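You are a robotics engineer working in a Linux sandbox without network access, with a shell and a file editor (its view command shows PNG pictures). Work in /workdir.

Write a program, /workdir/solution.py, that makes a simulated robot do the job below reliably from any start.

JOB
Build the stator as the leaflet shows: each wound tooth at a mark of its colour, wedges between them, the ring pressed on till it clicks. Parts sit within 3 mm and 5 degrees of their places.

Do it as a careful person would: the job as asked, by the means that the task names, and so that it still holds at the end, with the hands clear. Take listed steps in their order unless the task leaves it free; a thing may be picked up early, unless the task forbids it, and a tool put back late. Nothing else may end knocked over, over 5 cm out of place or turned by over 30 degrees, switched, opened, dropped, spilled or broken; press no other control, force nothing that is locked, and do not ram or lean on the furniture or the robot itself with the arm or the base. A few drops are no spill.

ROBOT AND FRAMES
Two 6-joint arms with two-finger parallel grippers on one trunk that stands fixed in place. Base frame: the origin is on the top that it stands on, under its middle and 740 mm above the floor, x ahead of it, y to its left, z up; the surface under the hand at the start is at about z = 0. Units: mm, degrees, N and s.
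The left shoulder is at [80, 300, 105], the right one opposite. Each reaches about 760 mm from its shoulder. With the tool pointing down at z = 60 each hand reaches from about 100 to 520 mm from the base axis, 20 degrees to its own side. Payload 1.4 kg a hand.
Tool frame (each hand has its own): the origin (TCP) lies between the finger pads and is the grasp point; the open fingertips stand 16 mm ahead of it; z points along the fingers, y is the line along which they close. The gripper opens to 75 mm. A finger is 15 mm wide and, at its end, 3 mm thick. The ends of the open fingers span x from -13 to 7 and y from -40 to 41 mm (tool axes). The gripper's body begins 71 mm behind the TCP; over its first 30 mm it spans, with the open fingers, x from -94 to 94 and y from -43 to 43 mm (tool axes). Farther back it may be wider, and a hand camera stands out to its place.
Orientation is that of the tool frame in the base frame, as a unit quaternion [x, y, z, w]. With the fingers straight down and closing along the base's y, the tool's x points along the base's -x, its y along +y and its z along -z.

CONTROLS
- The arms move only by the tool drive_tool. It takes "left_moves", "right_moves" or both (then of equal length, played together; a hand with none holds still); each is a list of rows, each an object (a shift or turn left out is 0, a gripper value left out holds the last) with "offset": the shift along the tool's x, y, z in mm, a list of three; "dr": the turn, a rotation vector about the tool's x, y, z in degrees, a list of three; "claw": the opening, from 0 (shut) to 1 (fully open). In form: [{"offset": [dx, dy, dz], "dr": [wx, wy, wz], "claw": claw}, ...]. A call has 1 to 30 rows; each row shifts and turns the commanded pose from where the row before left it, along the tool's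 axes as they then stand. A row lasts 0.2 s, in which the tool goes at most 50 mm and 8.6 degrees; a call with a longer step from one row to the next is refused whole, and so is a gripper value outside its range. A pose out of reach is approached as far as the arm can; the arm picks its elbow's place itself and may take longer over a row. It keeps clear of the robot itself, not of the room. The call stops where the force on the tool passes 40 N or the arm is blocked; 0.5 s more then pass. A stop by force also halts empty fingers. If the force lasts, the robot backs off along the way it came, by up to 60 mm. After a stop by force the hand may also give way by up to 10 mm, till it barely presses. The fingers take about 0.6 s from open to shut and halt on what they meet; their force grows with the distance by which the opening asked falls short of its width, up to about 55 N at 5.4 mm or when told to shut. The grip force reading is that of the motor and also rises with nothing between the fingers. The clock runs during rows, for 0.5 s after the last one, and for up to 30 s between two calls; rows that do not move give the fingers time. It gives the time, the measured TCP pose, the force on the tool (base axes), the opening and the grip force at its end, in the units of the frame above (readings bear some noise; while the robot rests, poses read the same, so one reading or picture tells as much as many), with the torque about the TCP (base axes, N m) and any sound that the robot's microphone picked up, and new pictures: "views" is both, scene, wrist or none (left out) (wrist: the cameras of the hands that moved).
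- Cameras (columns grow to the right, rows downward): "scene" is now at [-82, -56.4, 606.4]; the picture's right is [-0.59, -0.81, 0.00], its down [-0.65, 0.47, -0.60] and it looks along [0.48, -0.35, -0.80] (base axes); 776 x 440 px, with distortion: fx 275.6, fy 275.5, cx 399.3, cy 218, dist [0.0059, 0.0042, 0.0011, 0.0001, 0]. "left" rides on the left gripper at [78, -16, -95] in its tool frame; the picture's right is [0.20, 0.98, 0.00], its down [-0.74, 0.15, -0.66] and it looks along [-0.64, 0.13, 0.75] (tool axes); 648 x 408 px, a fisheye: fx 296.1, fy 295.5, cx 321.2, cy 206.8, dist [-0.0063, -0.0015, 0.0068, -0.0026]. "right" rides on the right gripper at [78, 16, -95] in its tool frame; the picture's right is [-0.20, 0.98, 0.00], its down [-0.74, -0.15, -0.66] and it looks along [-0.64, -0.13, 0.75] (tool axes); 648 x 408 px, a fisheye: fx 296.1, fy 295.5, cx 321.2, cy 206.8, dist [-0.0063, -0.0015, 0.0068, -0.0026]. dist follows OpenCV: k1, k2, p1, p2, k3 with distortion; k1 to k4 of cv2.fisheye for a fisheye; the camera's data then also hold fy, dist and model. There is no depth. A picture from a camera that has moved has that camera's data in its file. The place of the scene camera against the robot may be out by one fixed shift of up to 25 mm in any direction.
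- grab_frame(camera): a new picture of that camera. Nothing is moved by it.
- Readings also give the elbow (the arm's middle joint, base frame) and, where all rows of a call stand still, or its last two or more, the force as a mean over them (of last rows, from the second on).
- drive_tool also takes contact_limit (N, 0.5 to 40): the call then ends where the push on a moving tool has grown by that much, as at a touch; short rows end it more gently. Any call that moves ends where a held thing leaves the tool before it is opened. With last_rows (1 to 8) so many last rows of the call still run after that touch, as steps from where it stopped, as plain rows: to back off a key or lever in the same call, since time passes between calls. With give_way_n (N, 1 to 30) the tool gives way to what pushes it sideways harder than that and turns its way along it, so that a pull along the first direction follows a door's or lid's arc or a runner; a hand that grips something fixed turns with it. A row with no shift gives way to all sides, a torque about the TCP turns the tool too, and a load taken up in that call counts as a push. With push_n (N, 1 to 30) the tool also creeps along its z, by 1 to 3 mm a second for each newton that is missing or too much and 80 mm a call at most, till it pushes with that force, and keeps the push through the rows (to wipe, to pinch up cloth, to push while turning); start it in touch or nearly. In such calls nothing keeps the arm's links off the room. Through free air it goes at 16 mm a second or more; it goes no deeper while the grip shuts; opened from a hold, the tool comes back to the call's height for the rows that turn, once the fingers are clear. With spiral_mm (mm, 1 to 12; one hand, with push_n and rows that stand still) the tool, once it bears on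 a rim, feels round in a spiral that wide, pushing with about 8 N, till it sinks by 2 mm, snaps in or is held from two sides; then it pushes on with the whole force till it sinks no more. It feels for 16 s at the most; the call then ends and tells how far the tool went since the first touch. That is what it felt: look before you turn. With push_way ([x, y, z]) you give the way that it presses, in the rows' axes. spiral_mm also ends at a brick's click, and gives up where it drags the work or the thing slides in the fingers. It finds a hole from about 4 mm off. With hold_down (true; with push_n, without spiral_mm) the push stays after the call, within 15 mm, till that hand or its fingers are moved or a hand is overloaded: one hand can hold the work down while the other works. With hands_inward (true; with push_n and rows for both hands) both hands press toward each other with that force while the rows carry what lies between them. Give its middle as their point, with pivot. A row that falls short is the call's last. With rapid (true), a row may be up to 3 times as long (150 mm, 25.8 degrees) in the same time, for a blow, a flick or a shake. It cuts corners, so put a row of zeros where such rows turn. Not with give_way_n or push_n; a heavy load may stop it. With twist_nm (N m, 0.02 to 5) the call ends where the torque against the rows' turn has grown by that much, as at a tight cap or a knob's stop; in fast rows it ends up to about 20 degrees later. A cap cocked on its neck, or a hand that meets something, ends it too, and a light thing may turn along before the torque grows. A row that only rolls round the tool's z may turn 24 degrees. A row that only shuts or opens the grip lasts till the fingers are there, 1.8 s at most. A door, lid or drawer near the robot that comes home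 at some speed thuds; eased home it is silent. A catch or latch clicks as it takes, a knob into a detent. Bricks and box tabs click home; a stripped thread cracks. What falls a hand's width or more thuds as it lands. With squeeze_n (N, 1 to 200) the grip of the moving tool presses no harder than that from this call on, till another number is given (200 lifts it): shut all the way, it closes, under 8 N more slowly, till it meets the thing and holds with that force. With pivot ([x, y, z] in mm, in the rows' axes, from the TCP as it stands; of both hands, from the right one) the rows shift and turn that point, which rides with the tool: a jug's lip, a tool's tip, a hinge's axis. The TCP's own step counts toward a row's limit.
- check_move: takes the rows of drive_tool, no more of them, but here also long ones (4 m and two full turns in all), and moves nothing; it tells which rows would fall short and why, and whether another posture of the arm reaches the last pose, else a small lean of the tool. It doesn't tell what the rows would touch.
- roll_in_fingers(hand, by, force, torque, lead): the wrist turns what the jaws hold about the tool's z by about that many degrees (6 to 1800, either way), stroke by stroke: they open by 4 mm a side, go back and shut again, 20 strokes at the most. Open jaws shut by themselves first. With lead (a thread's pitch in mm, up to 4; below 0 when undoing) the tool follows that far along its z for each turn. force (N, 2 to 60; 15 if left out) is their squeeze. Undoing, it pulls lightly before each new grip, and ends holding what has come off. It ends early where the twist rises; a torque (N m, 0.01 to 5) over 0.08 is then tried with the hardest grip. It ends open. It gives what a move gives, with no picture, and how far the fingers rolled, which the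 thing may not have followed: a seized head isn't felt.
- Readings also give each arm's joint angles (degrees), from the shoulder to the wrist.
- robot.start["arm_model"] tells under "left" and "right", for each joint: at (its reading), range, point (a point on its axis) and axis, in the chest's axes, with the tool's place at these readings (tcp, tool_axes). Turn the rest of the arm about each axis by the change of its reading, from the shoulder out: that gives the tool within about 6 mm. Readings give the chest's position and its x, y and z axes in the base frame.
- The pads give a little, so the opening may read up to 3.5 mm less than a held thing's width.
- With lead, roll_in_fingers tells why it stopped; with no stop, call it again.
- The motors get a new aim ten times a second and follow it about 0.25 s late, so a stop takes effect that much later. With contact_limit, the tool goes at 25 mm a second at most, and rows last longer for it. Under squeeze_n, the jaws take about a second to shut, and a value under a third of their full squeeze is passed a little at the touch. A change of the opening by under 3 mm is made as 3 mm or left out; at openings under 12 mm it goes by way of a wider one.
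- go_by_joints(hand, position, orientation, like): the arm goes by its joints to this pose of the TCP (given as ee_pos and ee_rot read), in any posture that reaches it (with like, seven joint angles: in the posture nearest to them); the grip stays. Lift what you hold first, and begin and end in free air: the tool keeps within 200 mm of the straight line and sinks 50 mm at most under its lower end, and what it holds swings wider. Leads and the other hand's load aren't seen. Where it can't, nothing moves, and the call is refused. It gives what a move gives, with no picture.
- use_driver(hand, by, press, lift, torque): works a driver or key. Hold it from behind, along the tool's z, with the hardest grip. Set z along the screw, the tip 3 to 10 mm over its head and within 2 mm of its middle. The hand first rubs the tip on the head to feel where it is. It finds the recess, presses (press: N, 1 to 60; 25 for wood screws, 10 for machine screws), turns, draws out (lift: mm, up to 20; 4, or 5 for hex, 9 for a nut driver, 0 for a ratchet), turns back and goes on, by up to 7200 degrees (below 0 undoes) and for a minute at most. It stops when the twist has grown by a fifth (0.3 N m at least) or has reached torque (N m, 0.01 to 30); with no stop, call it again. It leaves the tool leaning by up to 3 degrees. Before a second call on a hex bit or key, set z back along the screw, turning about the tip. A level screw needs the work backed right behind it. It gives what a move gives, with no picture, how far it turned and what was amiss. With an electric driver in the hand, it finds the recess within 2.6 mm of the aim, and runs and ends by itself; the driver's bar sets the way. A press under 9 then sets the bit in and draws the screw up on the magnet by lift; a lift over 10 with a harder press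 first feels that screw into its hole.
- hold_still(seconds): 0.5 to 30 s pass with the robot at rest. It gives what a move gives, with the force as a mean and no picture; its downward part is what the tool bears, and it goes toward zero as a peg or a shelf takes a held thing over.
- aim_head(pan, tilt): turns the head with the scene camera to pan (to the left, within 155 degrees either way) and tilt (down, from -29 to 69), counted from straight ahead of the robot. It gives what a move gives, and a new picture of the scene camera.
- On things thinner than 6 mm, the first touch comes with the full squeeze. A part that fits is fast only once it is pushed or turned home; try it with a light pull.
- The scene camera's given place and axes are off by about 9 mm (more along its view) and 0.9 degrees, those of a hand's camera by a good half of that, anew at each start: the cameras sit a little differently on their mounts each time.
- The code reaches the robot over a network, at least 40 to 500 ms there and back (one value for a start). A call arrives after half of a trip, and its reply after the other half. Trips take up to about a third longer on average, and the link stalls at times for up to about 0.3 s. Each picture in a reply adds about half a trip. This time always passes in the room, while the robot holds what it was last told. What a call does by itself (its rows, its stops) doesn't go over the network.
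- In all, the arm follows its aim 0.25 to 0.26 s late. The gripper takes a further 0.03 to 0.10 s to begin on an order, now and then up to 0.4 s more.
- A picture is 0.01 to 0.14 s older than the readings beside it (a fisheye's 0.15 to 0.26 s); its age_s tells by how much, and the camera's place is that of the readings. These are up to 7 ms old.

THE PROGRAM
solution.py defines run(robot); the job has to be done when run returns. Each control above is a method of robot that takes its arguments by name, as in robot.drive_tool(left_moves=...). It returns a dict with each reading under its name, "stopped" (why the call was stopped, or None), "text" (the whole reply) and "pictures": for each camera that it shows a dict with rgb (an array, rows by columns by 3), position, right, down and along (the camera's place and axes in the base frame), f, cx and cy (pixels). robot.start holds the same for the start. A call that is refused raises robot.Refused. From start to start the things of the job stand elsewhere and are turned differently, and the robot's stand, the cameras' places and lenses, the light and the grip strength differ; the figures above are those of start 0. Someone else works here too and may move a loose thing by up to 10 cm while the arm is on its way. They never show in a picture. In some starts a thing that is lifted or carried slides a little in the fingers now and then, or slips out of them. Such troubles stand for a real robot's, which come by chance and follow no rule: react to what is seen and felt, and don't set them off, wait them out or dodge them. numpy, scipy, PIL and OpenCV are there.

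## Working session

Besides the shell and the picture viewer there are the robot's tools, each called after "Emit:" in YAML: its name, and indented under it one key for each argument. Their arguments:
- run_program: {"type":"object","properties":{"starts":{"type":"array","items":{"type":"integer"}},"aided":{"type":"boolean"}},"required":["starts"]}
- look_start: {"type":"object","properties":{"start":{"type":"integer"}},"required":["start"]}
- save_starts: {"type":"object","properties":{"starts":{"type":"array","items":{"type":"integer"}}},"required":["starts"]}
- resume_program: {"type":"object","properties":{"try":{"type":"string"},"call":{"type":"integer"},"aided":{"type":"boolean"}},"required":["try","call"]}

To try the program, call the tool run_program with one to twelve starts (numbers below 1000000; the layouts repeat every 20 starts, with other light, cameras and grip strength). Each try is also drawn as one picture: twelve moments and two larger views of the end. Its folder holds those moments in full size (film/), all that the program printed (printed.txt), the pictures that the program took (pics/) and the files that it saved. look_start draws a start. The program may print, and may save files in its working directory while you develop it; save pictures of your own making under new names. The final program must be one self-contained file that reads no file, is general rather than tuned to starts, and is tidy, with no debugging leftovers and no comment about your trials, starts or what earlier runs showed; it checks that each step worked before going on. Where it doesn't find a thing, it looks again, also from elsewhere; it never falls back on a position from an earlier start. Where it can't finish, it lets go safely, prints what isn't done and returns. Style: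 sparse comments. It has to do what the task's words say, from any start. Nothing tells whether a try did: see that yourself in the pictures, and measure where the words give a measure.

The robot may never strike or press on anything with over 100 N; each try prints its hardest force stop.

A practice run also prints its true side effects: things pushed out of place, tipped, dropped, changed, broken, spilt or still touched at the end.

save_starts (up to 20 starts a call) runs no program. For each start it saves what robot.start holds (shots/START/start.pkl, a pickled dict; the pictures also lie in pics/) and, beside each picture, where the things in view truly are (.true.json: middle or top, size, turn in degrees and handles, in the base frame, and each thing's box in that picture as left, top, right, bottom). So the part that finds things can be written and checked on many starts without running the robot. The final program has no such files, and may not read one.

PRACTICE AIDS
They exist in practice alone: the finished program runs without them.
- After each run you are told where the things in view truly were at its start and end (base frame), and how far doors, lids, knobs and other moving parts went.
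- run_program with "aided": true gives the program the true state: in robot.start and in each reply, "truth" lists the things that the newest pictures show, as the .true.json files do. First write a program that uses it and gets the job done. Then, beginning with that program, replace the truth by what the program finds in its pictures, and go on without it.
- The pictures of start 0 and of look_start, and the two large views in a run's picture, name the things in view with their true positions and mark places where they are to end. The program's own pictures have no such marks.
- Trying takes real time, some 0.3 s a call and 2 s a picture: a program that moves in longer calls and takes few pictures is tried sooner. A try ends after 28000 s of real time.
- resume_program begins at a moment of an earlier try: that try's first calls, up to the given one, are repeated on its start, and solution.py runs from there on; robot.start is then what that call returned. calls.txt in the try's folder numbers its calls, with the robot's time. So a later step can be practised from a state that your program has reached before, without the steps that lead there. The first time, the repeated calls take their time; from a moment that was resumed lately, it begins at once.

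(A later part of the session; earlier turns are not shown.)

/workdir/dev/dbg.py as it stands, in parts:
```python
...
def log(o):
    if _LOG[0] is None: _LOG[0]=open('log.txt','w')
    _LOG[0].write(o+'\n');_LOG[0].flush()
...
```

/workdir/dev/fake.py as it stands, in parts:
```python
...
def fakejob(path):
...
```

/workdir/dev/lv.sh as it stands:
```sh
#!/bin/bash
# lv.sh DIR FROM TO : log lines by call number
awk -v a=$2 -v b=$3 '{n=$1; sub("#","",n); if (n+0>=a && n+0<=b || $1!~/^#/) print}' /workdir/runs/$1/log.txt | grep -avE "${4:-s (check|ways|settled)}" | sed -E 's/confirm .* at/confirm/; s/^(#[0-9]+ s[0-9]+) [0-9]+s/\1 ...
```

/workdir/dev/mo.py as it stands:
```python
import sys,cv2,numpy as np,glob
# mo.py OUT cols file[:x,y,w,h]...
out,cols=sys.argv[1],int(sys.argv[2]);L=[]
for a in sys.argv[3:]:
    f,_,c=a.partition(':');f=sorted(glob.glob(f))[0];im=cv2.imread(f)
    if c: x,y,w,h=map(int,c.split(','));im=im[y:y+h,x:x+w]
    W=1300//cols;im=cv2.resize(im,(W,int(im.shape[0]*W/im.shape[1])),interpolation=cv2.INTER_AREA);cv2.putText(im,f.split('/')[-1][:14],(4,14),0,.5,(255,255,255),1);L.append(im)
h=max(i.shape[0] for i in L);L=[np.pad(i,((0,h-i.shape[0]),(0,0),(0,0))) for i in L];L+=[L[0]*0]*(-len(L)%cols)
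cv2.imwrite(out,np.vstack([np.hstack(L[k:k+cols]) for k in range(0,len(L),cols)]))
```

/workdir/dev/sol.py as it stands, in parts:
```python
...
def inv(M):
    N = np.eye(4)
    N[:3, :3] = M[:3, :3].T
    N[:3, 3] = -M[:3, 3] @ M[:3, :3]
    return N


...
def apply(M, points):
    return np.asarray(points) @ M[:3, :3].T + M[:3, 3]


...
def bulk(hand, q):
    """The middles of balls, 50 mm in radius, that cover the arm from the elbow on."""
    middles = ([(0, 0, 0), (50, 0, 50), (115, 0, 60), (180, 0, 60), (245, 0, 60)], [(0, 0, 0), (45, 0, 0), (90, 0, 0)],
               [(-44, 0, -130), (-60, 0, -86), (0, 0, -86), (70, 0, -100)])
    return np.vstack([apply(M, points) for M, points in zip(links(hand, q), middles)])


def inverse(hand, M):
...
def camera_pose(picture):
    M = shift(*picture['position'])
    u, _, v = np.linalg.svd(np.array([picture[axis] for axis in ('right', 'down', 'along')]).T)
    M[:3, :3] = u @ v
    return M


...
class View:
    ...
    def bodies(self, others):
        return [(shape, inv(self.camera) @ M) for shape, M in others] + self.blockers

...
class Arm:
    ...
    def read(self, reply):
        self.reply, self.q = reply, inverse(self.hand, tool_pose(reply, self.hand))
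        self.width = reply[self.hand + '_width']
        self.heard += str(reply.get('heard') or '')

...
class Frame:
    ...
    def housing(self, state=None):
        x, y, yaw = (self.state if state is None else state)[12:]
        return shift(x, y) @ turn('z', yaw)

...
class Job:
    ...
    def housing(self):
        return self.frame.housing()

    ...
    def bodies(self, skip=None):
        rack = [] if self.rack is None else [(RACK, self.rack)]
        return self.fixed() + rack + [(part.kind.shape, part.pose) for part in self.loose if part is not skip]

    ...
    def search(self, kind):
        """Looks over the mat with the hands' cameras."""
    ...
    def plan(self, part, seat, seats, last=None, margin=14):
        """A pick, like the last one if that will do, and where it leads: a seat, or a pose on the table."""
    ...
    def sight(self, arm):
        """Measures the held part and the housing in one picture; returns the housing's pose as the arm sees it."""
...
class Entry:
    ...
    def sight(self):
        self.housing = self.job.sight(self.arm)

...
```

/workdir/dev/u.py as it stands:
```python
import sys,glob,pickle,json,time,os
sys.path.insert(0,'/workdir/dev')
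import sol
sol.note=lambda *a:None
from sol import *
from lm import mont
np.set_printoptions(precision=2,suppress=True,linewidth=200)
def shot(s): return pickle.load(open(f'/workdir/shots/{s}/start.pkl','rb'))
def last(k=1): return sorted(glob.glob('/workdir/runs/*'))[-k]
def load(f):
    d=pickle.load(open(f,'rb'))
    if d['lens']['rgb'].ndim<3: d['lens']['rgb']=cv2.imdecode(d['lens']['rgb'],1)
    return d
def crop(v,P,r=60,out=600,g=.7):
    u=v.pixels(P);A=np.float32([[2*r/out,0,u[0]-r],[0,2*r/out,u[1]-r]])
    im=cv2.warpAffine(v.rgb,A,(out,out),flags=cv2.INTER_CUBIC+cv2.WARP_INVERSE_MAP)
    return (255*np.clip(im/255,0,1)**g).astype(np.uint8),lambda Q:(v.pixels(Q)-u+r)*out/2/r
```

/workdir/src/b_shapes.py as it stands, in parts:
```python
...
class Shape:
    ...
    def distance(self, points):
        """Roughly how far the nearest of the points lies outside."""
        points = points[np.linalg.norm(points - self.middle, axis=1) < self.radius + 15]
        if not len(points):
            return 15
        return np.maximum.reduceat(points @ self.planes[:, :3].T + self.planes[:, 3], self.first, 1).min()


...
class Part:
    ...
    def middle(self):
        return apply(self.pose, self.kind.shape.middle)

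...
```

View /workdir/a.png

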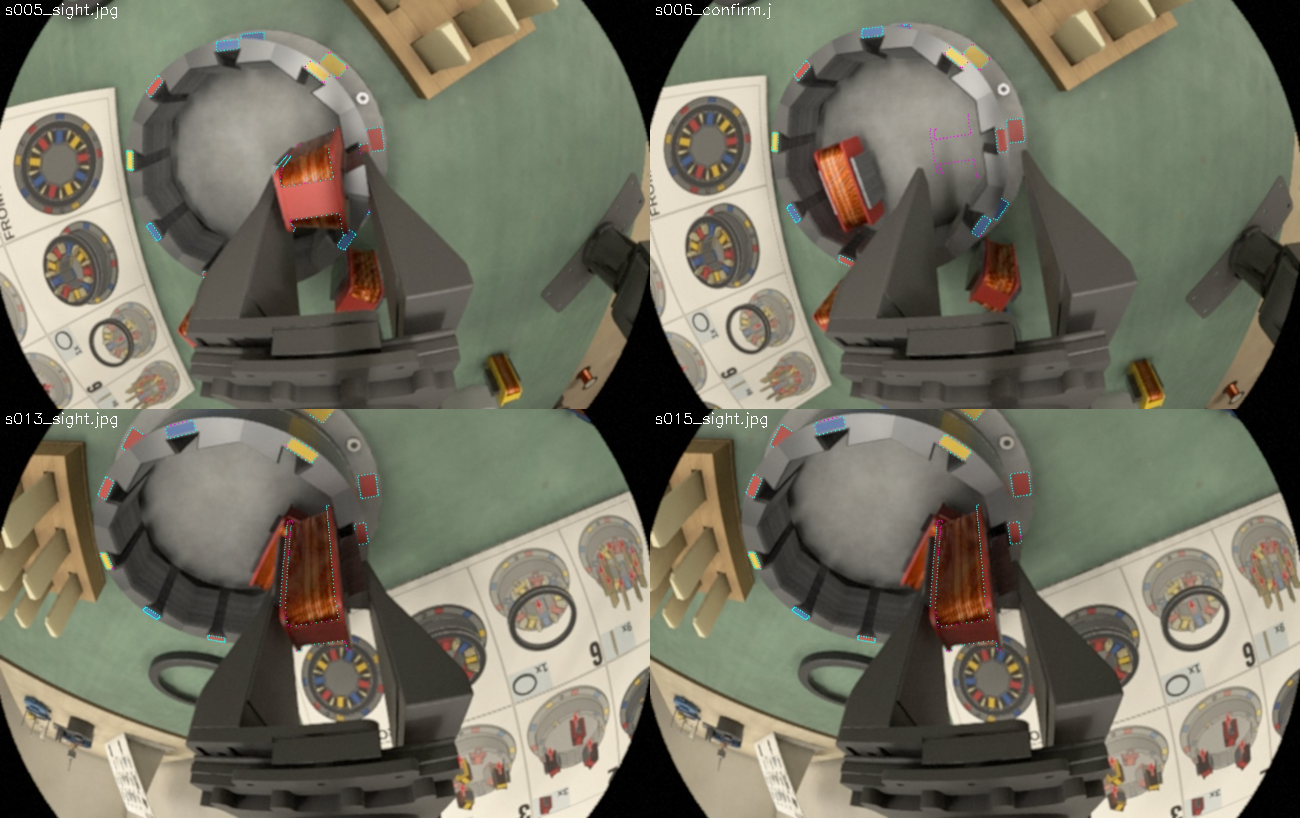

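```bash
cd /workdir; cat > dev/ins.py <<'E'
import glob,re,sys,numpy as np
n=0;D=[]
for f in sorted(glob.glob('/workdir/runs/0[3-9]*/log.txt')):
    if f.split('/')[-2][:3]<sys.argv[1]: continue
    L=open(f,errors='ignore').read().split('\n');kind=None
    for i,l in enumerate(L):
        m=re.search(r's plan (.*?) \[.* (left|right) (w\d+) cost (\S+) roll (\S+) tilt (\d+) -> (.*)',l)
        if m: kind,plan=m[1],m.groups()[1:];first=True
        if 's sight' in l: sight=re.sub(r'.*sight ','',l)
        m=re.search(r'down depth (\S+) of (\S+) nose \[(.*?)\] rot \[(.*?)\] F \[(.*?)\]',l)
        if m and kind and 'tooth' in kind and first:
            first=False;n+=1;d=float(m[1]);D.append([d,float(m[2])]+[float(x) for x in (m[3]+' '+m[4]+' '+m[5]).split()])
            if d<10:
                print(f.split('/')[-2],l.split()[0],l.split()[1],' '.join(plan[:1]+plan[3:]),'|',l[l.index('depth'):],'|',sight[:4])
                for x in L[i+1:i+4]:
                    if 'first touch' in x or 'down' in x: print('        ',re.sub(r'.*(touch:|down)','',x)[:100])
D=np.array(D);print(n);print(np.histogram(D[:,0],[0,4,7,10,13,16,19,30]))
ok=D[D[:,0]>10];print(ok.std(0).round(1),ok.mean(0).round(1),np.abs(ok).max(0))
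E
python dev/ins.py 032
```

```text
032_start40 #40 s4 right 1 2 seat 120 | depth 5.8 of 13.4 nose [-1.2 1.0] rot [-0.2 -0.1 -0.2] F [0.9 -1.9 7.5] | 0.86
          [-1.4, -0.2, -10.1] | stopped in row 3 (right hand): it sank and bears again, or is held from two s
          depth 15.6 of 13.4 nose [0.6 1.3] rot [-0.3 -0.4 -0.7] F [0.4 0.1 0.7]
032_start40 #117 s19 right 28 1 seat 160 | depth 6.5 of 15.1 nose [-1.7 -0.0] rot [0.4 0.1 0.0] F [3.7 -1.1 9.3] | 0.94
          [-0.4, -0.3, -11.4] | stopped in row 3 (right hand): it sank and bears again, or is held from two s
          depth 17.7 of 15.1 nose [-0.5 0.4] rot [0.3 0.4 0.0] F [-0.4 0.3 1.1]
032_start45 #41 s4 right 76 1 seat 120 | depth 6.0 of 10.9 nose [-1.9 -0.0] rot [0.2 0.3 0.2] F [0.8 0.2 1.9] | 0.85
          [-0.3, -0.2, 0.5]
          depth 13.8 of 10.9 nose [-0.8 1.2] rot [-0.6 1.0 2.4] F [-0.1 -0.3 6.9]
032_start45 #236 s32 right 53 1 seat 80 | depth 3.4 of 11.0 nose [-2.3 -1.7] rot [-0.3 0.5 -0.1] F [1.6 -0.8 5.9] | 0.81
          [0.4, -0.1, -0.2]
          depth 5.0 of 11.0 nose [-3.5 0.0] rot [-4.0 1.6 1.7] F [0.7 2.3 6.8]
032_start45 #314 s47 right 24 1 seat -160 | depth 2.6 of 14.1 nose [-0.6 -2.1] rot [0.4 -0.1 0.2] F [5.3 1.9 4.5] | 0.91
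          [0.8, -1.2, 0.6]
          depth 3.8 of 14.1 nose [1.4 -2.0] rot [1.7 1.5 -0.3] F [2.1 3.3 9.8]
032_start45 #387 s62 right -57 11 seat -40 | depth 2.5 of 15.8 nose [-4.1 3.0] rot [0.2 0.5 -0.2] F [2.2 0.7 1.7] | 0.87
          [0.6, -0.2, -1.0]
          depth 4.3 of 15.8 nose [-2.2 1.9] rot [-1.3 -3.5 0.7] F [-0.9 0.0 7.2]
032_start49 #80 s9 left 74 1 seat -120 | depth 2.4 of 18.7 nose [-0.5 -2.5] rot [0.5 -1.1 -0.2] F [3.8 0.0 6.6] | 0.81
          [-0.4, -0.6, -0.7]
          depth 3.8 of 18.7 nose [-0.6 -1.5] rot [-1.0 -3.6 -0.8] F [-3.4 0.6 5.6]
032_start54 #113 s16 right 51 11 seat -80 | depth 2.8 of 15.3 nose [1.1 1.9] rot [0.2 -1.6 0.2] F [-6.2 -2.9 -3.4] | 0.90
          [-1.0, 1.9, -9.2]
          depth 12.3 of 15.3 nose [0.8 1.8] rot [0.5 -0.5 1.2] F [-1.5 -0.4 0.6]
037_start61 #251 s48 left 72 40 seat 160 | depth -0.8 of 18.1 nose [-1.0 7.8] rot [2.9 0.1 0.0] F [-3.1 5.1 9.1] | 0.83
          [-0.6, 0.5, -7.2] | stopped in row 3 (left hand): it sank and bears again, or is held from two side
          depth 5.8 of 18.1 nose [-1.7 9.0] rot [6.3 0.8 0.5] F [0.9 -0.8 -0.1]
037_start64 #284 s29 right 26 34 seat -80 | depth 2.6 of 15.8 nose [2.0 7.2] rot [2.1 -0.5 0.8] F [-2.1 -1.6 2.8] | 0.86
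          [-3.4, 0.5, -1.5]
          depth 3.9 of 15.8 nose [0.5 9.8] rot [9.5 -3.3 5.6] F [-5.9 -1.1 6.9]
041_start81 #100 s16 left -27 1 seat 40 | depth 2.8 of 20.5 nose [-1.1 0.7] rot [-0.9 0.9 -0.1] F [3.7 -1.6 11.3] | 0.93
          [-0.6, -0.5, -0.1]
          depth 2.7 of 20.5 nose [-0.6 0.5] rot [-0.7 0.7 -1.0] F [3.3 -1.6 7.1]
041_start82 #93 s13 left 63 1 seat 0 | depth 3.8 of 16.7 nose [0.8 0.9] rot [-0.5 -0.3 0.5] F [3.2 -1.4 8.5] | 0.87
          [1.6, -1.8, -15.6] | stopped in row 3 (left hand): it sank and bears again, or is held from two sid
          depth 18.8 of 16.7 nose [-0.9 -0.9] rot [-0.0 -0.2 0.7] F [0.2 -0.2 0.3]
041_start89 #350 s40 left 50 1 seat 80 | depth 3.7 of 17.7 nose [-2.7 -0.7] rot [-0.6 0.9 -0.0] F [-0.3 -2.7 9.8] | 0.79
          [-0.2, -0.5, -0.3]
          depth 4.3 of 17.7 nose [-3.8 -0.5] rot [-4.3 1.2 0.5] F [0.2 -1.0 8.3]
041_start93 #80 s11 left -68 1 seat 0 | depth 2.9 of 17.5 nose [0.4 0.3] rot [-1.0 -0.1 0.2] F [1.9 -1.7 9.5] | 0.80
          [-0.3, -0.4, -0.1]
          depth 2.8 of 17.5 nose [-1.4 0.6] rot [-0.7 -0.6 -0.6] F [1.2 0.2 6.5]
041_start93 #239 s30 left 54 11 seat 160 | depth 3.1 of 23.9 nose [-0.8 5.3] rot [2.9 0.1 -0.1] F [2.2 -3.0 11.1] | 0.85
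          [-0.1, -0.5, 0.1]
          depth 3.2 of 23.9 nose [0.9 5.1] rot [2.1 0.5 0.1] F [1.5 -2.0 7.2]
041_start94 #43 s5 right -16 20 seat 120 | depth 5.6 of 20.1 nose [-1.2 2.1] rot [1.1 0.5 0.1] F [-2.2 5.4 9.5] | 0.83
          [6.3, -2.4, -0.7]
          depth 7.3 of 20.1 nose [-5.9 10.7] rot [5.6 3.0 1.5] F [0.7 3.1 7.0]
041_start94 #78 s13 right -58 10 seat 0 | depth 5.5 of 19.1 nose [0.2 -1.5] rot [-1.0 -0.4 0.1] F [2.9 2.0 3.5] | 0.82
          [0.4, 0.3, 0.0]
          depth 6.5 of 19.1 nose [0.6 -2.2] rot [-1.0 -0.5 0.2] F [-0.7 0.5 7.9]
041_start94 #148 s27 right 63 1 seat 0 | depth 5.9 of 18.3 nose [-0.3 -0.2] rot [-2.2 -0.5 0.0] F [-1.9 -2.0 2.0] | 0.71
          [0.3, -0.3, -0.2]
          depth 6.5 of 18.3 nose [-0.3 -0.9] rot [-2.9 -0.6 0.0] F [-3.1 -3.5 5.4]
041_start94 #208 s36 right -96 1 seat 0 | depth 6.1 of 22.0 nose [-0.2 -1.0] rot [-2.2 -0.5 0.1] F [-5.4 -2.0 0.6] | 0.73
          [0.3, -0.7, 0.0]
          depth 6.4 of 22.0 nose [1.6 -0.7] rot [-2.1 -1.4 0.5] F [-0.9 -0.9 5.7]
143
(array([11,  7,  0,  4, 25, 59, 36]), array([ 0,  4,  7, 10, 13, 16, 19, 30]))
[2.3 1.9 0.7 0.9 0.5 0.3 0.2 2.2 1.6 1.1] [17.6 18.1 -0.1  0.1  0.   0.  -0.   0.7 -0.3 -1.3] [23.8 24.4  2.5  2.3  3.3  1.2  0.7  7.4  4.8  4.8]
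```

```bash
cd /workdir; grep -aB3 "slipped out" runs/0*/log.txt | grep -aE "grip|slipped|stopped|plan" | sed -E 's/runs.//; s/.log.txt//; s/ [0-9]+s / /; s/the commanded.*//' | cut -c1-130; dev/lv.sh 041_start93 100 175 "s (check|ways|settled)" 150
```

```text
028_start22-#215 s43 plan blue tooth [363.0 641.5] left w38 cost 1.5 roll 45 tilt 1 -> seat -160
028_start22-#221 s43 grip w 38.3 off [-1.6 0.8 2.3]
028_start22-   #222 stopped in row 5 (left hand): the held thing left the tool; 
028_start22:#223 s44 trouble the blue tooth has slipped out @[357.5 634.9 145.4]
032_start54-#446 s76 grip w 14.6 off [8.6 1.7 -3.7]
032_start54-   #448 stopped in row 11 (right hand): the held thing left the tool; 
032_start54:#449 s77 trouble the ring has slipped out @[395.8 -152.7 96.5]
037_start64-#259 s23 grip w 38.1 off [1.0 0.1 0.8]
037_start64-   #261 heard: thud | stopped in row 4 (left hand): the held thing left the tool; 
037_start64:#262 s24 trouble the yellow tooth has slipped out @[260.6 55.8 164.1]
037_start64-#389 s49 grip w 38.1 off [-0.2 0.9 0.9]
037_start64-   #390 stopped in row 6 (left hand): the held thing left the tool; 
037_start64:#391 s50 trouble the blue tooth has slipped out @[306.0 195.3 145.6]
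041_start82-#192 s28 grip w 38.2 off [-2.0 0.1 -0.6]
041_start82-   #193 stopped in row 5 (left hand): the held thing left the tool; 
041_start82:#194 s29 trouble the blue tooth has slipped out @[453.5 464.7 135.0]
041_start93-#30 s2 grip w 38.2 off [-0.9 1.3 2.7]
041_start93-   #31 stopped in row 5 (left hand): the held thing left the tool; 
041_start93:#32 s3 trouble the red tooth has slipped out @[269.3 244.8 139.0]
041_start93-#106 s15 grip w 36.5 off [1.1 0.2 0.9]
041_start93-   #110 stopped in row 1 (left hand): the held thing left the tool; 
041_start93:#111 s17 trouble the red tooth has slipped out @[155.4 114.8 66.5]
041_start93-#633 s95 grip w 15.8 off [0.7 0.6 1.5]
041_start93-   #634 stopped in row 6 (right hand): the held thing left the tool; 
041_start93:#635 s96 trouble the ring has slipped out @[520.9 -208.7 121.8]
#100 s15 inspect 0.35 [274.0 287.0 19.6] yaw -140 tilt 93 moved 2
#101 s15 plan red tooth [298.1 310.8] left w35 cost 6.0 roll 35 tilt 3 -> table [173.4 127.0] tilt 90
#106 s15 grip w 36.5 off [1.1 0.2 0.9]
#109 s16 held 0.12 dhold [7.1 -0.9 9.4 5.2 13.3 3.3]
   #110 stopped in row 1 (left hand): the held thing left the tool; the commanded pose is now the measured one
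#111 s17 trouble the red tooth has slipped out @[155.4 114.8 66.5]
#114 s18 survey rin[441.8 -208.0] yel[182.6 311.8] red[172.6 111.9]L yel[207.1 219.4] yel[352.2 366.2] blu[432.0 298.9] blu[373.3 197.4] blu[442.5 399
#134 s18 plan red tooth [172.6 111.9] left w42 cost 17.3 roll 34 tilt 38 -> table [285.0 -226.0] tilt 0
#136 s19 inspect 0.38 [133.6 109.7 16.2] yaw -85 tilt 91 moved 73
#139 s19 plan red tooth [167.5 112.0] left w38 cost 14.2 roll 24 tilt 42 -> table [249.0 -274.0] tilt 0
#141 s20 inspect 0.53 [202.3 112.2 17.8] yaw 98 tilt 89 moved 69
#147 s20 plan red tooth [168.6 108.2] left w42 cost 10.0 roll 90 tilt 40 -> table [279.0 176.0] tilt 0
#149 s21 inspect 0.49 [207.1 115.9 19.5] yaw 103 tilt 88 moved 6
#150 s21 plan red tooth [173.7 110.0] left w42 cost 10.0 roll 91 tilt 39 -> table [285.0 182.0] tilt 0
#156 s21 grip w 41.6 off [-0.0 -0.3 0.4]
   #160 the left forearm leant on something, up to 11 N
   #161 the left forearm leant on something, up to 23 N
   #162 the left forearm leant on something, up to 28 N
   #163 the left forearm leant on something, up to 25 N
   #164 the left forearm leant on something, up to 18 N
#165 s21 plan red tooth [285.6 182.0] left w38 cost 0.0 roll -57 tilt 0 -> seat -120
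#167 s22 inspect -1.00
#168 s22 plan red tooth [243.5 155.3] left w35 cost 7.8 roll 53 tilt 39 -> table [282.0 179.0] tilt 0
#170 s23 inspect 0.61 [213.3 155.3 20.1] yaw -24 tilt 91 moved 4
#171 s23 plan red tooth [247.2 157.1] left w35 cost 7.2 roll 51 tilt 39 -> table [285.0 179.0] tilt 0
#175 s23 grip w 37.0 off [1.5 -0.0 -0.3]
```

```bash
cd /workdir/runs/041_start93; ls | grep -v -E "^(s|v)[0-9]|state_" | head; sed -n 158,166p calls.txt | cut -c1-220; ls pics | awk -F_ '$1>=150 && $1<=170' | head -20; cat /workdir/dev/fake.py; python /workdir/dev/mo.py /workdir/a.png 2 's017*' 's019*' 's021*' 's022*'
```

```text
calls.txt
film
film.png
log.txt
pics
printed.txt
solution.py
158 256.5 s drive_tool
159 256.7 s grab_frame
160 258.0 s drive_tool
161 259.9 s drive_tool
162 261.0 s drive_tool
163 262.1 s drive_tool
164 263.4 s drive_tool
165 264.6 s drive_tool
166 267.6 s drive_tool
160_left.json
160_left.png
166_left.json
166_left.png
from u import *
class FA(Arm):
    def __init__(s,h): s.hand=h;s.base=BASE[h];s.offsets=np.zeros(6);s.lag=np.zeros(6);s.held=s.hold=None;s.width=40;s.aloft=s.parked=True;s.q=PARKED.copy()
    def possible(s,path): return True
def fakejob(path):
    K=TEETH+[WEDGES,RINGS];d=pickle.load(open(path,'rb'))
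    import sol;A=sol.Arm;sol.Arm=lambda r,h:FA(h);job=Job(None);sol.Arm=A
    job.frame=Frame(job.arms,np.eye(4));job.frame.state=d['state'];job.known=list(job.arms)
    for k,a in enumerate(job.arms): a.offsets=d['state'][6*k:6*k+6]
    job.rack,job.pockets,job.heading=d['rack'],d['pockets'],d['heading']
    job.free,job.mat=[np.unpackbits(d[k])[:GROUND[...,0].size].reshape(GROUND.shape[:2])>0 for k in('free','mat')]
    job.loose=[Part(K[k],M,p) for k,M,p in d['loose']]
    for st,f in zip(job.steps,d['filled']):
        for s,x in zip(st,f): s.filled=x
    job.use=lambda arm:arm
    return job
```

View /workdir/a.png

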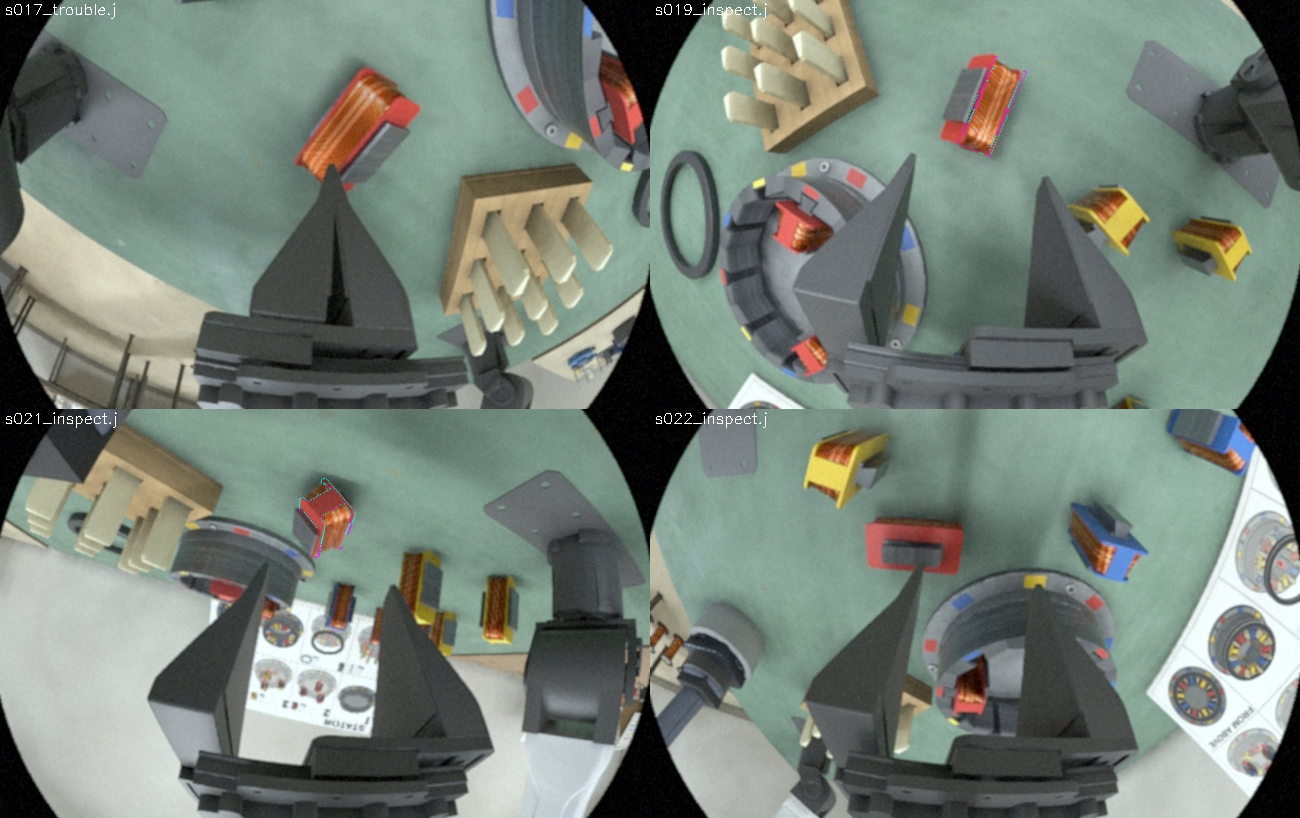

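```bash
cd /workdir/dev; export OMP_NUM_THREADS=1; python - <<'E'
from fake import *
import json
np.set_printoptions(precision=0,suppress=True,linewidth=200)
job=fakejob('/workdir/runs/041_start93/state_114.pkl')
d=pickle.load(open('/workdir/runs/041_start93/state_114.pkl','rb'))
j=json.load(open('/workdir/runs/041_start93/pics/160_left.json'));print({k:v for k,v in j.items() if k in('position','right','down','along')})
C=camera_pose(j);mount=d['arms'][0][0]
T=C@inv(mount);q=inverse('left',T);print(q,T[:3,3],T[:3,2]*100)
arm=job.arms[0];print(arm.offsets)
B=bulk('left',q+arm.offsets);print(B)
print([ (p.kind.name,p.middle[:2]) for p in job.loose if p.pocket is None],job.housing[:2,3])
for b in B: print(b,[round(s.distance(apply(inv(M),b[None]))) for s,M in job.bodies()][:14])
E
grep -n "def distance" -A8 ../src/b_shapes.py; python mo.py ../a.png 2 '../runs/041_start93/pics/160_left.png' '../runs/041_start93/film/*03*'
```

```text
{'position': [211.5, 157.3, 229.2], 'right': [-0.4746, 0.8706, -0.1299], 'down': [0.8768, 0.4804, 0.0159], 'along': [0.0763, -0.1063, -0.9914]}
[-17.  14. 111.  82. -32.  24.] [214. 144. 106.] [-51. -40. -76.]
[-0. -1.  1. -2.  2.  1.]
[[137. 276. 362.]
 [203. 255. 375.]
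 [260. 238. 347.]
 [311. 222. 310.]
 [362. 206. 273.]
 [333. 215. 206.]
 [372. 202. 187.]
 [411. 190. 168.]
 [315. 201. 177.]
 [306. 187. 134.]
 [257. 178. 168.]
 [208. 174. 219.]]
[('ring', array([ 442., -208.])), ('yellow tooth', array([183., 312.])), ('red tooth', array([173., 112.])), ('yellow tooth', array([207., 219.])), ('yellow tooth', array([352., 366.])), ('blue tooth', array([432., 299.])), ('blue tooth', array([373., 197.])), ('blue tooth', array([443., 400.]))] [362.  41.]
[137. 276. 362.] [15, 15, 15, 15, 15, 15, 15, 15, 15, 15, 15, 15, 15, 15]
[203. 255. 375.] [15, 15, 15, 15, 15, 15, 15, 15, 15, 15, 15, 15, 15, 15]
[260. 238. 347.] [15, 15, 15, 15, 15, 15, 15, 15, 15, 15, 15, 15, 15, 15]
[311. 222. 310.] [15, 15, 15, 15, 15, 15, 15, 15, 15, 15, 15, 15, 15, 15]
[362. 206. 273.] [15, 15, 15, 15, 15, 15, 15, 15, 15, 15, 15, 15, 15, 15]
[333. 215. 206.] [15, 15, 15, 15, 15, 15, 15, 15, 15, 15, 15, 15, 15, 15]
[372. 202. 187.] [15, 15, 15, 15, 15, 15, 15, 15, 15, 15, 15, 15, 15, 15]
[411. 190. 168.] [15, 15, 15, 15, 15, 15, 15, 15, 15, 15, 15, 15, 15, 15]
[315. 201. 177.] [15, 15, 15, 15, 15, 15, 15, 15, 15, 15, 15, 15, 15, 15]
[306. 187. 134.] [15, 15, 15, 15, 15, 15, 15, 15, 15, 15, 15, 15, 15, 15]
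[257. 178. 168.] [15, 15, 15, 15, 15, 15, 15, 15, 15, 15, 15, 15, 15, 15]
[208. 174. 219.] [15, 15, 15, 15, 15, 15, 15, 15, 15, 15, 15, 15, 15, 15]
31:    def distance(self, points):
32-        """Roughly how far the nearest of the points lies outside."""
33-        points = points[np.linalg.norm(points - self.middle, axis=1) < self.radius + 15]
34-        if not len(points):
35-            return 15
36-        return np.maximum.reduceat(points @ self.planes[:, :3].T + self.planes[:, 3], self.first, 1).min()
37-
38-
39-def cast(rays, bodies):
```

View /workdir/a.png

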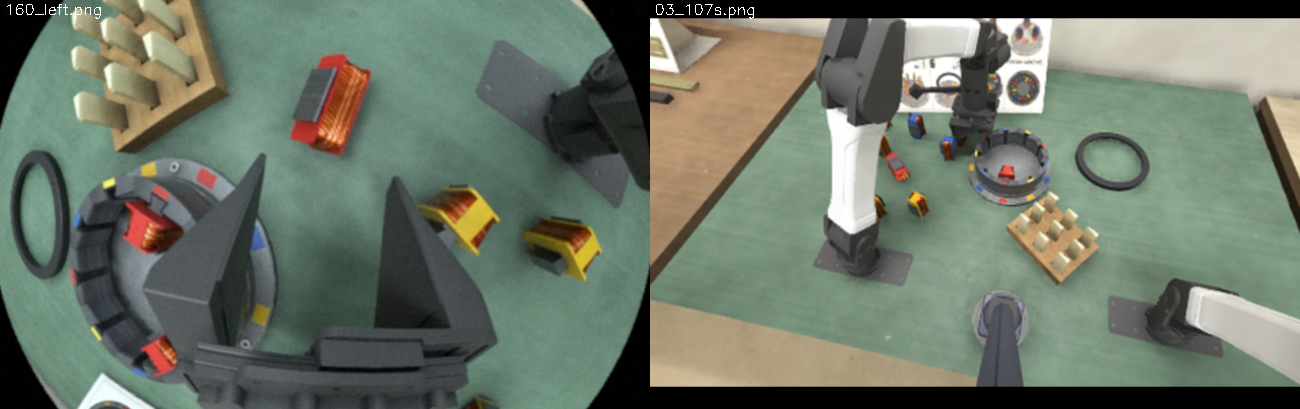

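```bash
cd /workdir/dev; ls ../runs/041_start93/pics | awk -F_ '$1>=160 && $1<=200' | grep png | tr '\n' ' '; export OMP_NUM_THREADS=1; cat > t8.py <<'E'
from fake import *
import json,sys
np.set_printoptions(precision=0,suppress=True,linewidth=200)
job=fakejob('/workdir/runs/041_start93/state_114.pkl')
d=pickle.load(open('/workdir/runs/041_start93/state_114.pkl','rb'))
j=json.load(open(sys.argv[1]))
C=camera_pose(j);mount=d['arms'][0][0]
T=C@inv(mount);q=inverse('left',T);print(q,T[:3,3],T[:3,2]*100)
arm=job.arms[0]
B=bulk('left',q+arm.offsets);print(B.T)
E
f=$(ls ../runs/041_start93/pics/*_left.json | awk -F/ '{split($NF,a,"_"); if (a[1]>180 && a[1]<190) print}' | head -1); echo $f; python t8.py $f;  python mo.py ../a.png 2 ${f%json}png '../runs/041_start93/film/*04*'
```

```text
160_left.png 166_left.png 175_left.png 186_left.png 195_left.png 198_left.png ../runs/041_start93/pics/186_left.json
[-62.  14. 120.  69.  42. -61.] [283. 175.  84.] [ 46.  56. -69.]
[[ 96. 129. 154. 175. 197. 184. 204. 223. 202. 217. 243. 267.]
 [230. 167. 119.  78.  36.  60.  23. -14.  80.  96. 127. 155.]
 [362. 363. 325. 280. 235. 166. 150. 133. 141. 100. 144. 205.]]
```

View /workdir/a.png

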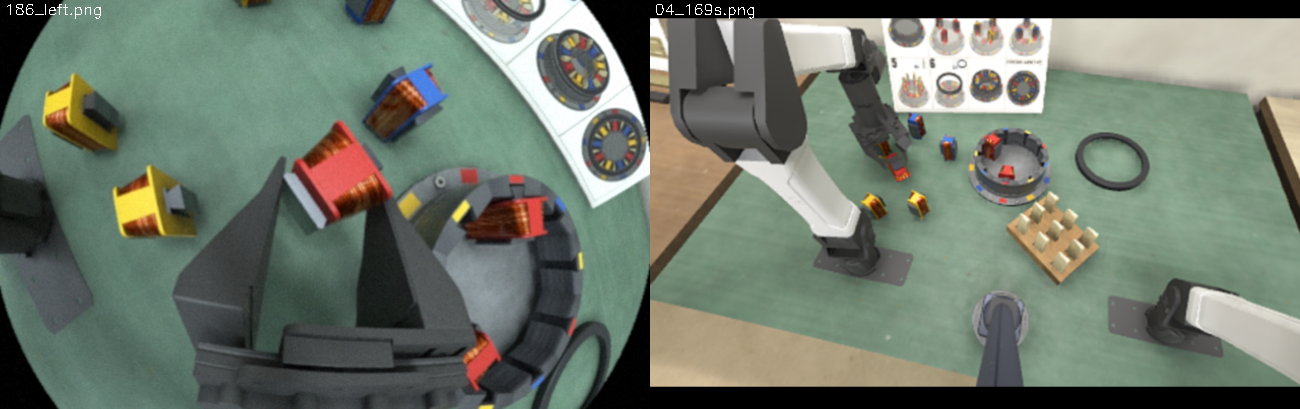

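```bash
cd /workdir; dev/lv.sh 041_start85 148 185 "s (check|ways|settled)" 130 | grep -av survey; echo; dev/lv.sh 041_start89 505 530 "s (check|ways)" 130; dev/lv.sh 041_start89 590 625 "s (check|settled)" 150;  echo; grep -a "confirm" runs/041_start81/log.txt | tail -14 | sed -E 's/confirm .* at//' | cut -c1-120
```

```text
#148 s18 plan yellow tooth [92.9 16.0] left w35 cost 10.0 roll -66 tilt 21 -> table [180.0 -43.0] tilt 0
#150 s19 inspect 0.51 [88.9 16.6 -2.5] yaw 35 tilt 1 moved 3
#153 s19 plan yellow tooth [90.3 16.9] left w35 cost 10.0 roll -66 tilt 21 -> table [180.0 -43.0] tilt 0
#155 s20 inspect 0.53 [92.3 15.1 -0.4] yaw 35 tilt 1 moved 4
#158 s20 plan yellow tooth [93.2 15.5] left w35 cost 10.0 roll -67 tilt 21 -> table [180.0 -43.0] tilt 0
#160 s21 inspect 0.52 [90.2 16.6 -1.6] yaw 35 tilt 2 moved 3
#163 s21 plan yellow tooth [91.6 16.9] left w35 cost 10.0 roll -67 tilt 21 -> table [180.0 -43.0] tilt 0
#165 s22 inspect 0.51 [90.0 16.5 -0.6] yaw 34 tilt 2 moved 0
#168 s22 plan yellow tooth [91.5 17.0] left w35 cost 10.0 roll -68 tilt 22 -> table [180.0 -43.0] tilt 0
#170 s23 inspect 0.53 [90.1 16.1 -2.2] yaw 35 tilt 1 moved 0
#171 s24 trouble the yellow tooth cannot be made out @[110.4 27.6 108.5]
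#174 s25 plan yellow tooth [176.4 40.2] right w38 cost 0.0 roll 50 tilt 0 -> seat -80
#176 s26 inspect 0.62 [182.3 59.4 2.7] yaw 32 tilt 1 moved 21
#177 s26 plan yellow tooth [182.9 59.1] right w38 cost 0.0 roll 49 tilt 1 -> seat -80
#179 s27 inspect 0.60 [183.8 57.3 3.7] yaw 31 tilt 1 moved 3
#180 s27 plan yellow tooth [184.5 57.3] right w38 cost 0.0 roll 48 tilt 1 -> seat -80
#184 s27 grip w 38.1 off [0.7 -0.1 1.4]

#506 s67 sight 1.00 dhold [0.3 -2.3 3.1 0.3 -0.3 0.0] H 0.88 dH [1.7 0.8 -0.6]
#508 s67 settled 1 [-0.7 -1.1 -1.1] [1.2 -0.8 1.6]
#509 s68 sight 0.97 dhold [-0.2 -0.3 0.9 0.4 0.3 0.1] H 0.89 dH [1.9 -0.4 -0.3]
#512 s68 settled 3 [-1.0 -0.4 -0.6] [1.1 0.3 0.8]
#513 s68 settled 0 [0.3 0.7 0.9] [1.6 -1.0 0.7]
#514 s68 down depth 9.2 of 47.9 nose [-1.9 -1.6] rot [-0.1 -0.1 0.1] F [4.9 -0.7 0.5]
#515 s68 down depth 22.3 of 47.9 nose [0.3 1.3] rot [-0.0 -0.2 -0.1] F [0.3 -0.9 -0.2]
#516 s68 down depth 48.4 of 47.9 nose [-0.5 -1.9] rot [-0.2 0.2 -0.2] F [-0.1 0.3 -0.2]
#519 s69 confirm [-1.3 -1.1 3.9 1.2 -1.2 0.7] TRUE r -3.3 z 47.0 dyaw -1 tilt 0
#523 s69 settled 0 [0.7 0.0 -0.8] [2.3 -1.8 1.6]
#524 s69 pushed 3.93 [0.4 1.9 2.8] [2.0 -0.2 4.2]
#525 s69 pushed 3.93 [1.3 0.4 4.9] [0.6 -1.5 10.4]
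#526 s69 pushed 3.93 [-1.7 1.5 1.3] [1.0 -1.1 0.0]
#529 s70 confirm [-3.8 -0.1 -0.0 -0.0 -0.1 1.2] TRUE r -3.3 z 47.0 dyaw -1 tilt 0
#530 s70 settled 0 [0.5 -1.1 1.4] [1.1 -0.2 0.9]
#591 s80 rack 0.90 [192.6 -100.2 -113.7] both 0.93/246 0.86/228 votes 1.66
#592 s80 plan wedge [208.8 -163.6] right w8 cost 9.0 roll 14 tilt 31 -> seat 60
#597 s80 grip w 7.9 off [-1.1 -1.0 0.5]
#601 s80 ways 0 0
#601 s81 held 0.25 dhold [3.4 1.1 -2.2 -5.0 -6.6 -1.1]
#602 s82 trouble the wedge cannot be made out in the fingers @[310.2 190.5 162.8]
#604 s82 ways 0 0
#604 s83 held 0.28 dhold [12.8 0.1 -13.0 -2.3 -12.0 -6.2]
#611 s84 survey wed[130.9 83.3]L rin[432.8 -148.0] wed[217.9 784.7]L wed[121.0 783.7]L wed[262.0 785.3]L wed[541.0 788.4]L wed[685.8 790.3]L wed[357.0
#614 s84 plan wedge [130.9 83.3] left w25 cost 0.0 roll 90 tilt 41 -> table [354.0 -19.0] tilt 0
#616 s85 inspect 0.87 [140.9 111.3 0.7] yaw 158 tilt 92 moved 69
#617 s85 plan wedge [125.9 75.3] left w25 cost 0.0 roll -56 tilt 39 -> seat 60
#619 s86 inspect 0.81 [143.8 111.5 3.4] yaw 157 tilt 90 moved 3
#620 s86 plan wedge [128.8 75.5] left w25 cost 0.0 roll -55 tilt 34 -> seat 60
#623 s86 grip w 23.6 off [-0.7 1.1 0.7]

#250 s40 329s  [0.4 -0.4 0.7 0.3 -0.2 0.7] TRUE r nan z 42.0 dyaw 2 tilt 0
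#274 s45 356s  [0.4 -0.2 -0.0 0.0 -0.0 1.7]
#307 s51 388s  [-3.9 -0.0 0.0 -0.0 -0.0 -0.9] TRUE r -3.3 z 47.0 dyaw -0 tilt 0
#318 s52 395s  [0.1 -0.0 -0.0 0.0 0.0 -2.2] TRUE r 0.9 z 47.0 dyaw -1 tilt 0
#350 s56 429s  [1.4 -2.1 0.0 0.1 0.0 0.9]
#376 s61 459s  [0.0 -0.5 0.0 0.0 0.0 1.4] TRUE r -0.2 z 47.0 dyaw 4 tilt 0
#400 s65 485s  [1.9 -0.4 0.0 0.0 0.0 1.0] TRUE r 2.4 z 47.0 dyaw 3 tilt 0
#412 s66 492s  [-2.0 -0.5 0.0 0.0 -0.0 1.4] TRUE r -1.8 z 47.0 dyaw 4 tilt 0
#432 s67 504s  [-1.9 -0.9 0.0 0.1 0.0 1.0] TRUE r -1.6 z 47.0 dyaw 3 tilt 0
#446 s68 514s  [-1.5 -0.8 0.0 0.0 0.0 1.8] TRUE r -1.8 z 47.0 dyaw 4 tilt 0
#486 s72 550s  [-1.5 -0.6 0.0 0.0 -0.0 1.3] TRUE r -3.8 z 47.0 dyaw 3 tilt 0
#508 s76 571s  [-0.3 -0.4 -0.0 0.0 0.0 0.1] TRUE r 0.1 z 47.0 dyaw 1 tilt 0
#535 s80 598s  [1.1 0.3 0.0 -0.0 0.0 0.4] TRUE r 1.3 z 47.0 dyaw 4 tilt 0
#568 s84 633s  [1.1 0.6 0.0 -0.0 -0.0 0.2] TRUE r 1.4 z 47.0 dyaw 2 tilt 0
```

```bash
cd /workdir/runs; python ../dev/mo.py ../a.png 2 '041_start81/s072*:250,0,900,600' '041_start85/s020*' '041_start85/s021*' '041_start89/s081*'; ../dev/lv.sh 041_start85 150 165 "xxx" 130;../dev/lv.sh 041_start81 450 487 "s (check|ways)" 130
```

```text
#150 s19 inspect 0.51 [88.9 16.6 -2.5] yaw 35 tilt 1 moved 3
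#152 s19 check right hand would fall short: row 7, 18 (row 7: the arm would meet the robot's body; short by 15.0 mm and 0.0 degree
#153 s19 check every row is in reach
#153 s19 plan yellow tooth [90.3 16.9] left w35 cost 10.0 roll -66 tilt 21 -> table [180.0 -43.0] tilt 0
#155 s20 inspect 0.53 [92.3 15.1 -0.4] yaw 35 tilt 1 moved 4
#157 s20 check right hand would fall short: row 7, 18 (row 7: the arm would meet the robot's body; short by 8.0 mm and 0.0 degrees
#158 s20 check every row is in reach
#158 s20 plan yellow tooth [93.2 15.5] left w35 cost 10.0 roll -67 tilt 21 -> table [180.0 -43.0] tilt 0
#160 s21 inspect 0.52 [90.2 16.6 -1.6] yaw 35 tilt 2 moved 3
#162 s21 check right hand would fall short: row 7, 18 (row 7: the arm would meet the robot's body; short by 11.0 mm and 0.0 degree
#163 s21 check every row is in reach
#163 s21 plan yellow tooth [91.6 16.9] left w35 cost 10.0 roll -67 tilt 21 -> table [180.0 -43.0] tilt 0
#165 s22 inspect 0.51 [90.0 16.5 -0.6] yaw 34 tilt 2 moved 0
#450 s69 rack 0.84 [240.6 -176.7 93.9] both 0.51/200 0.69/298 votes -2.37
#451 s69 plan wedge [204.2 -233.0] right w8 cost 3.0 roll 54 tilt 0 -> seat 140
#454 s69 settled 2 [-0.2 -0.3 -1.3] [-1.7 -1.0 -2.7]
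#456 s69 settled 1 [0.2 -0.1 0.3] [1.0 1.8 2.2]
#457 s69 grip w 8.9 off [0.8 -0.6 0.1]
#460 s70 sight 0.89 dhold [-1.7 -0.0 3.2 -0.1 -0.1 -1.6] H 0.93 dH [1.4 1.2 -0.4]
   #463 right hand out of reach, approached as far as the arm can: row 1 (row 1: joint 4 at its end (1 is at the shoulder); short 
   #467 right hand out of reach, approached as far as the arm can: row 1 (row 1: joint 4 at its end (1 is at the shoulder); short 
#469 s70 settled 5 [3.1 3.4 1.9] [-0.9 -1.1 -0.9]
#470 s71 sight 0.86 dhold [0.2 0.1 0.7 0.2 0.5 -0.6] H 0.94 dH [-1.5 -1.0 -1.1]
   #472 right hand out of reach, approached as far as the arm can: row 1 (row 1: joint 4 at its end (1 is at the shoulder); short 
   #477 right hand out of reach, approached as far as the arm can: row 1 (row 1: joint 4 at its end (1 is at the shoulder); short 
#478 s71 settled 5 [2.6 3.4 -1.1] [-2.7 -2.5 -2.7]
#480 s71 settled 1 [-1.8 0.5 -0.9] [-2.7 -5.1 -2.2]
#481 s71 down depth 11.5 of 48.0 nose [-7.9 -0.5] rot [-0.3 2.2 1.0] F [-10.5 -11.6 -5.4]
#482 s71 down depth 18.9 of 48.0 nose [-0.1 -0.9] rot [-0.5 -0.1 -1.0] F [-0.2 0.4 1.1]
#483 s71 down depth 47.6 of 48.0 nose [2.9 -1.6] rot [-0.2 -0.7 -0.1] F [4.6 3.5 1.9]
#486 s72 confirm [-1.5 -0.6 0.0 0.0 -0.0 1.3] TRUE r -3.8 z 47.0 dyaw 3 tilt 0
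#487 s72 plan wedge [244.1 -228.1] right w25 cost 4.1 roll -20 tilt 20 -> seat -100
```

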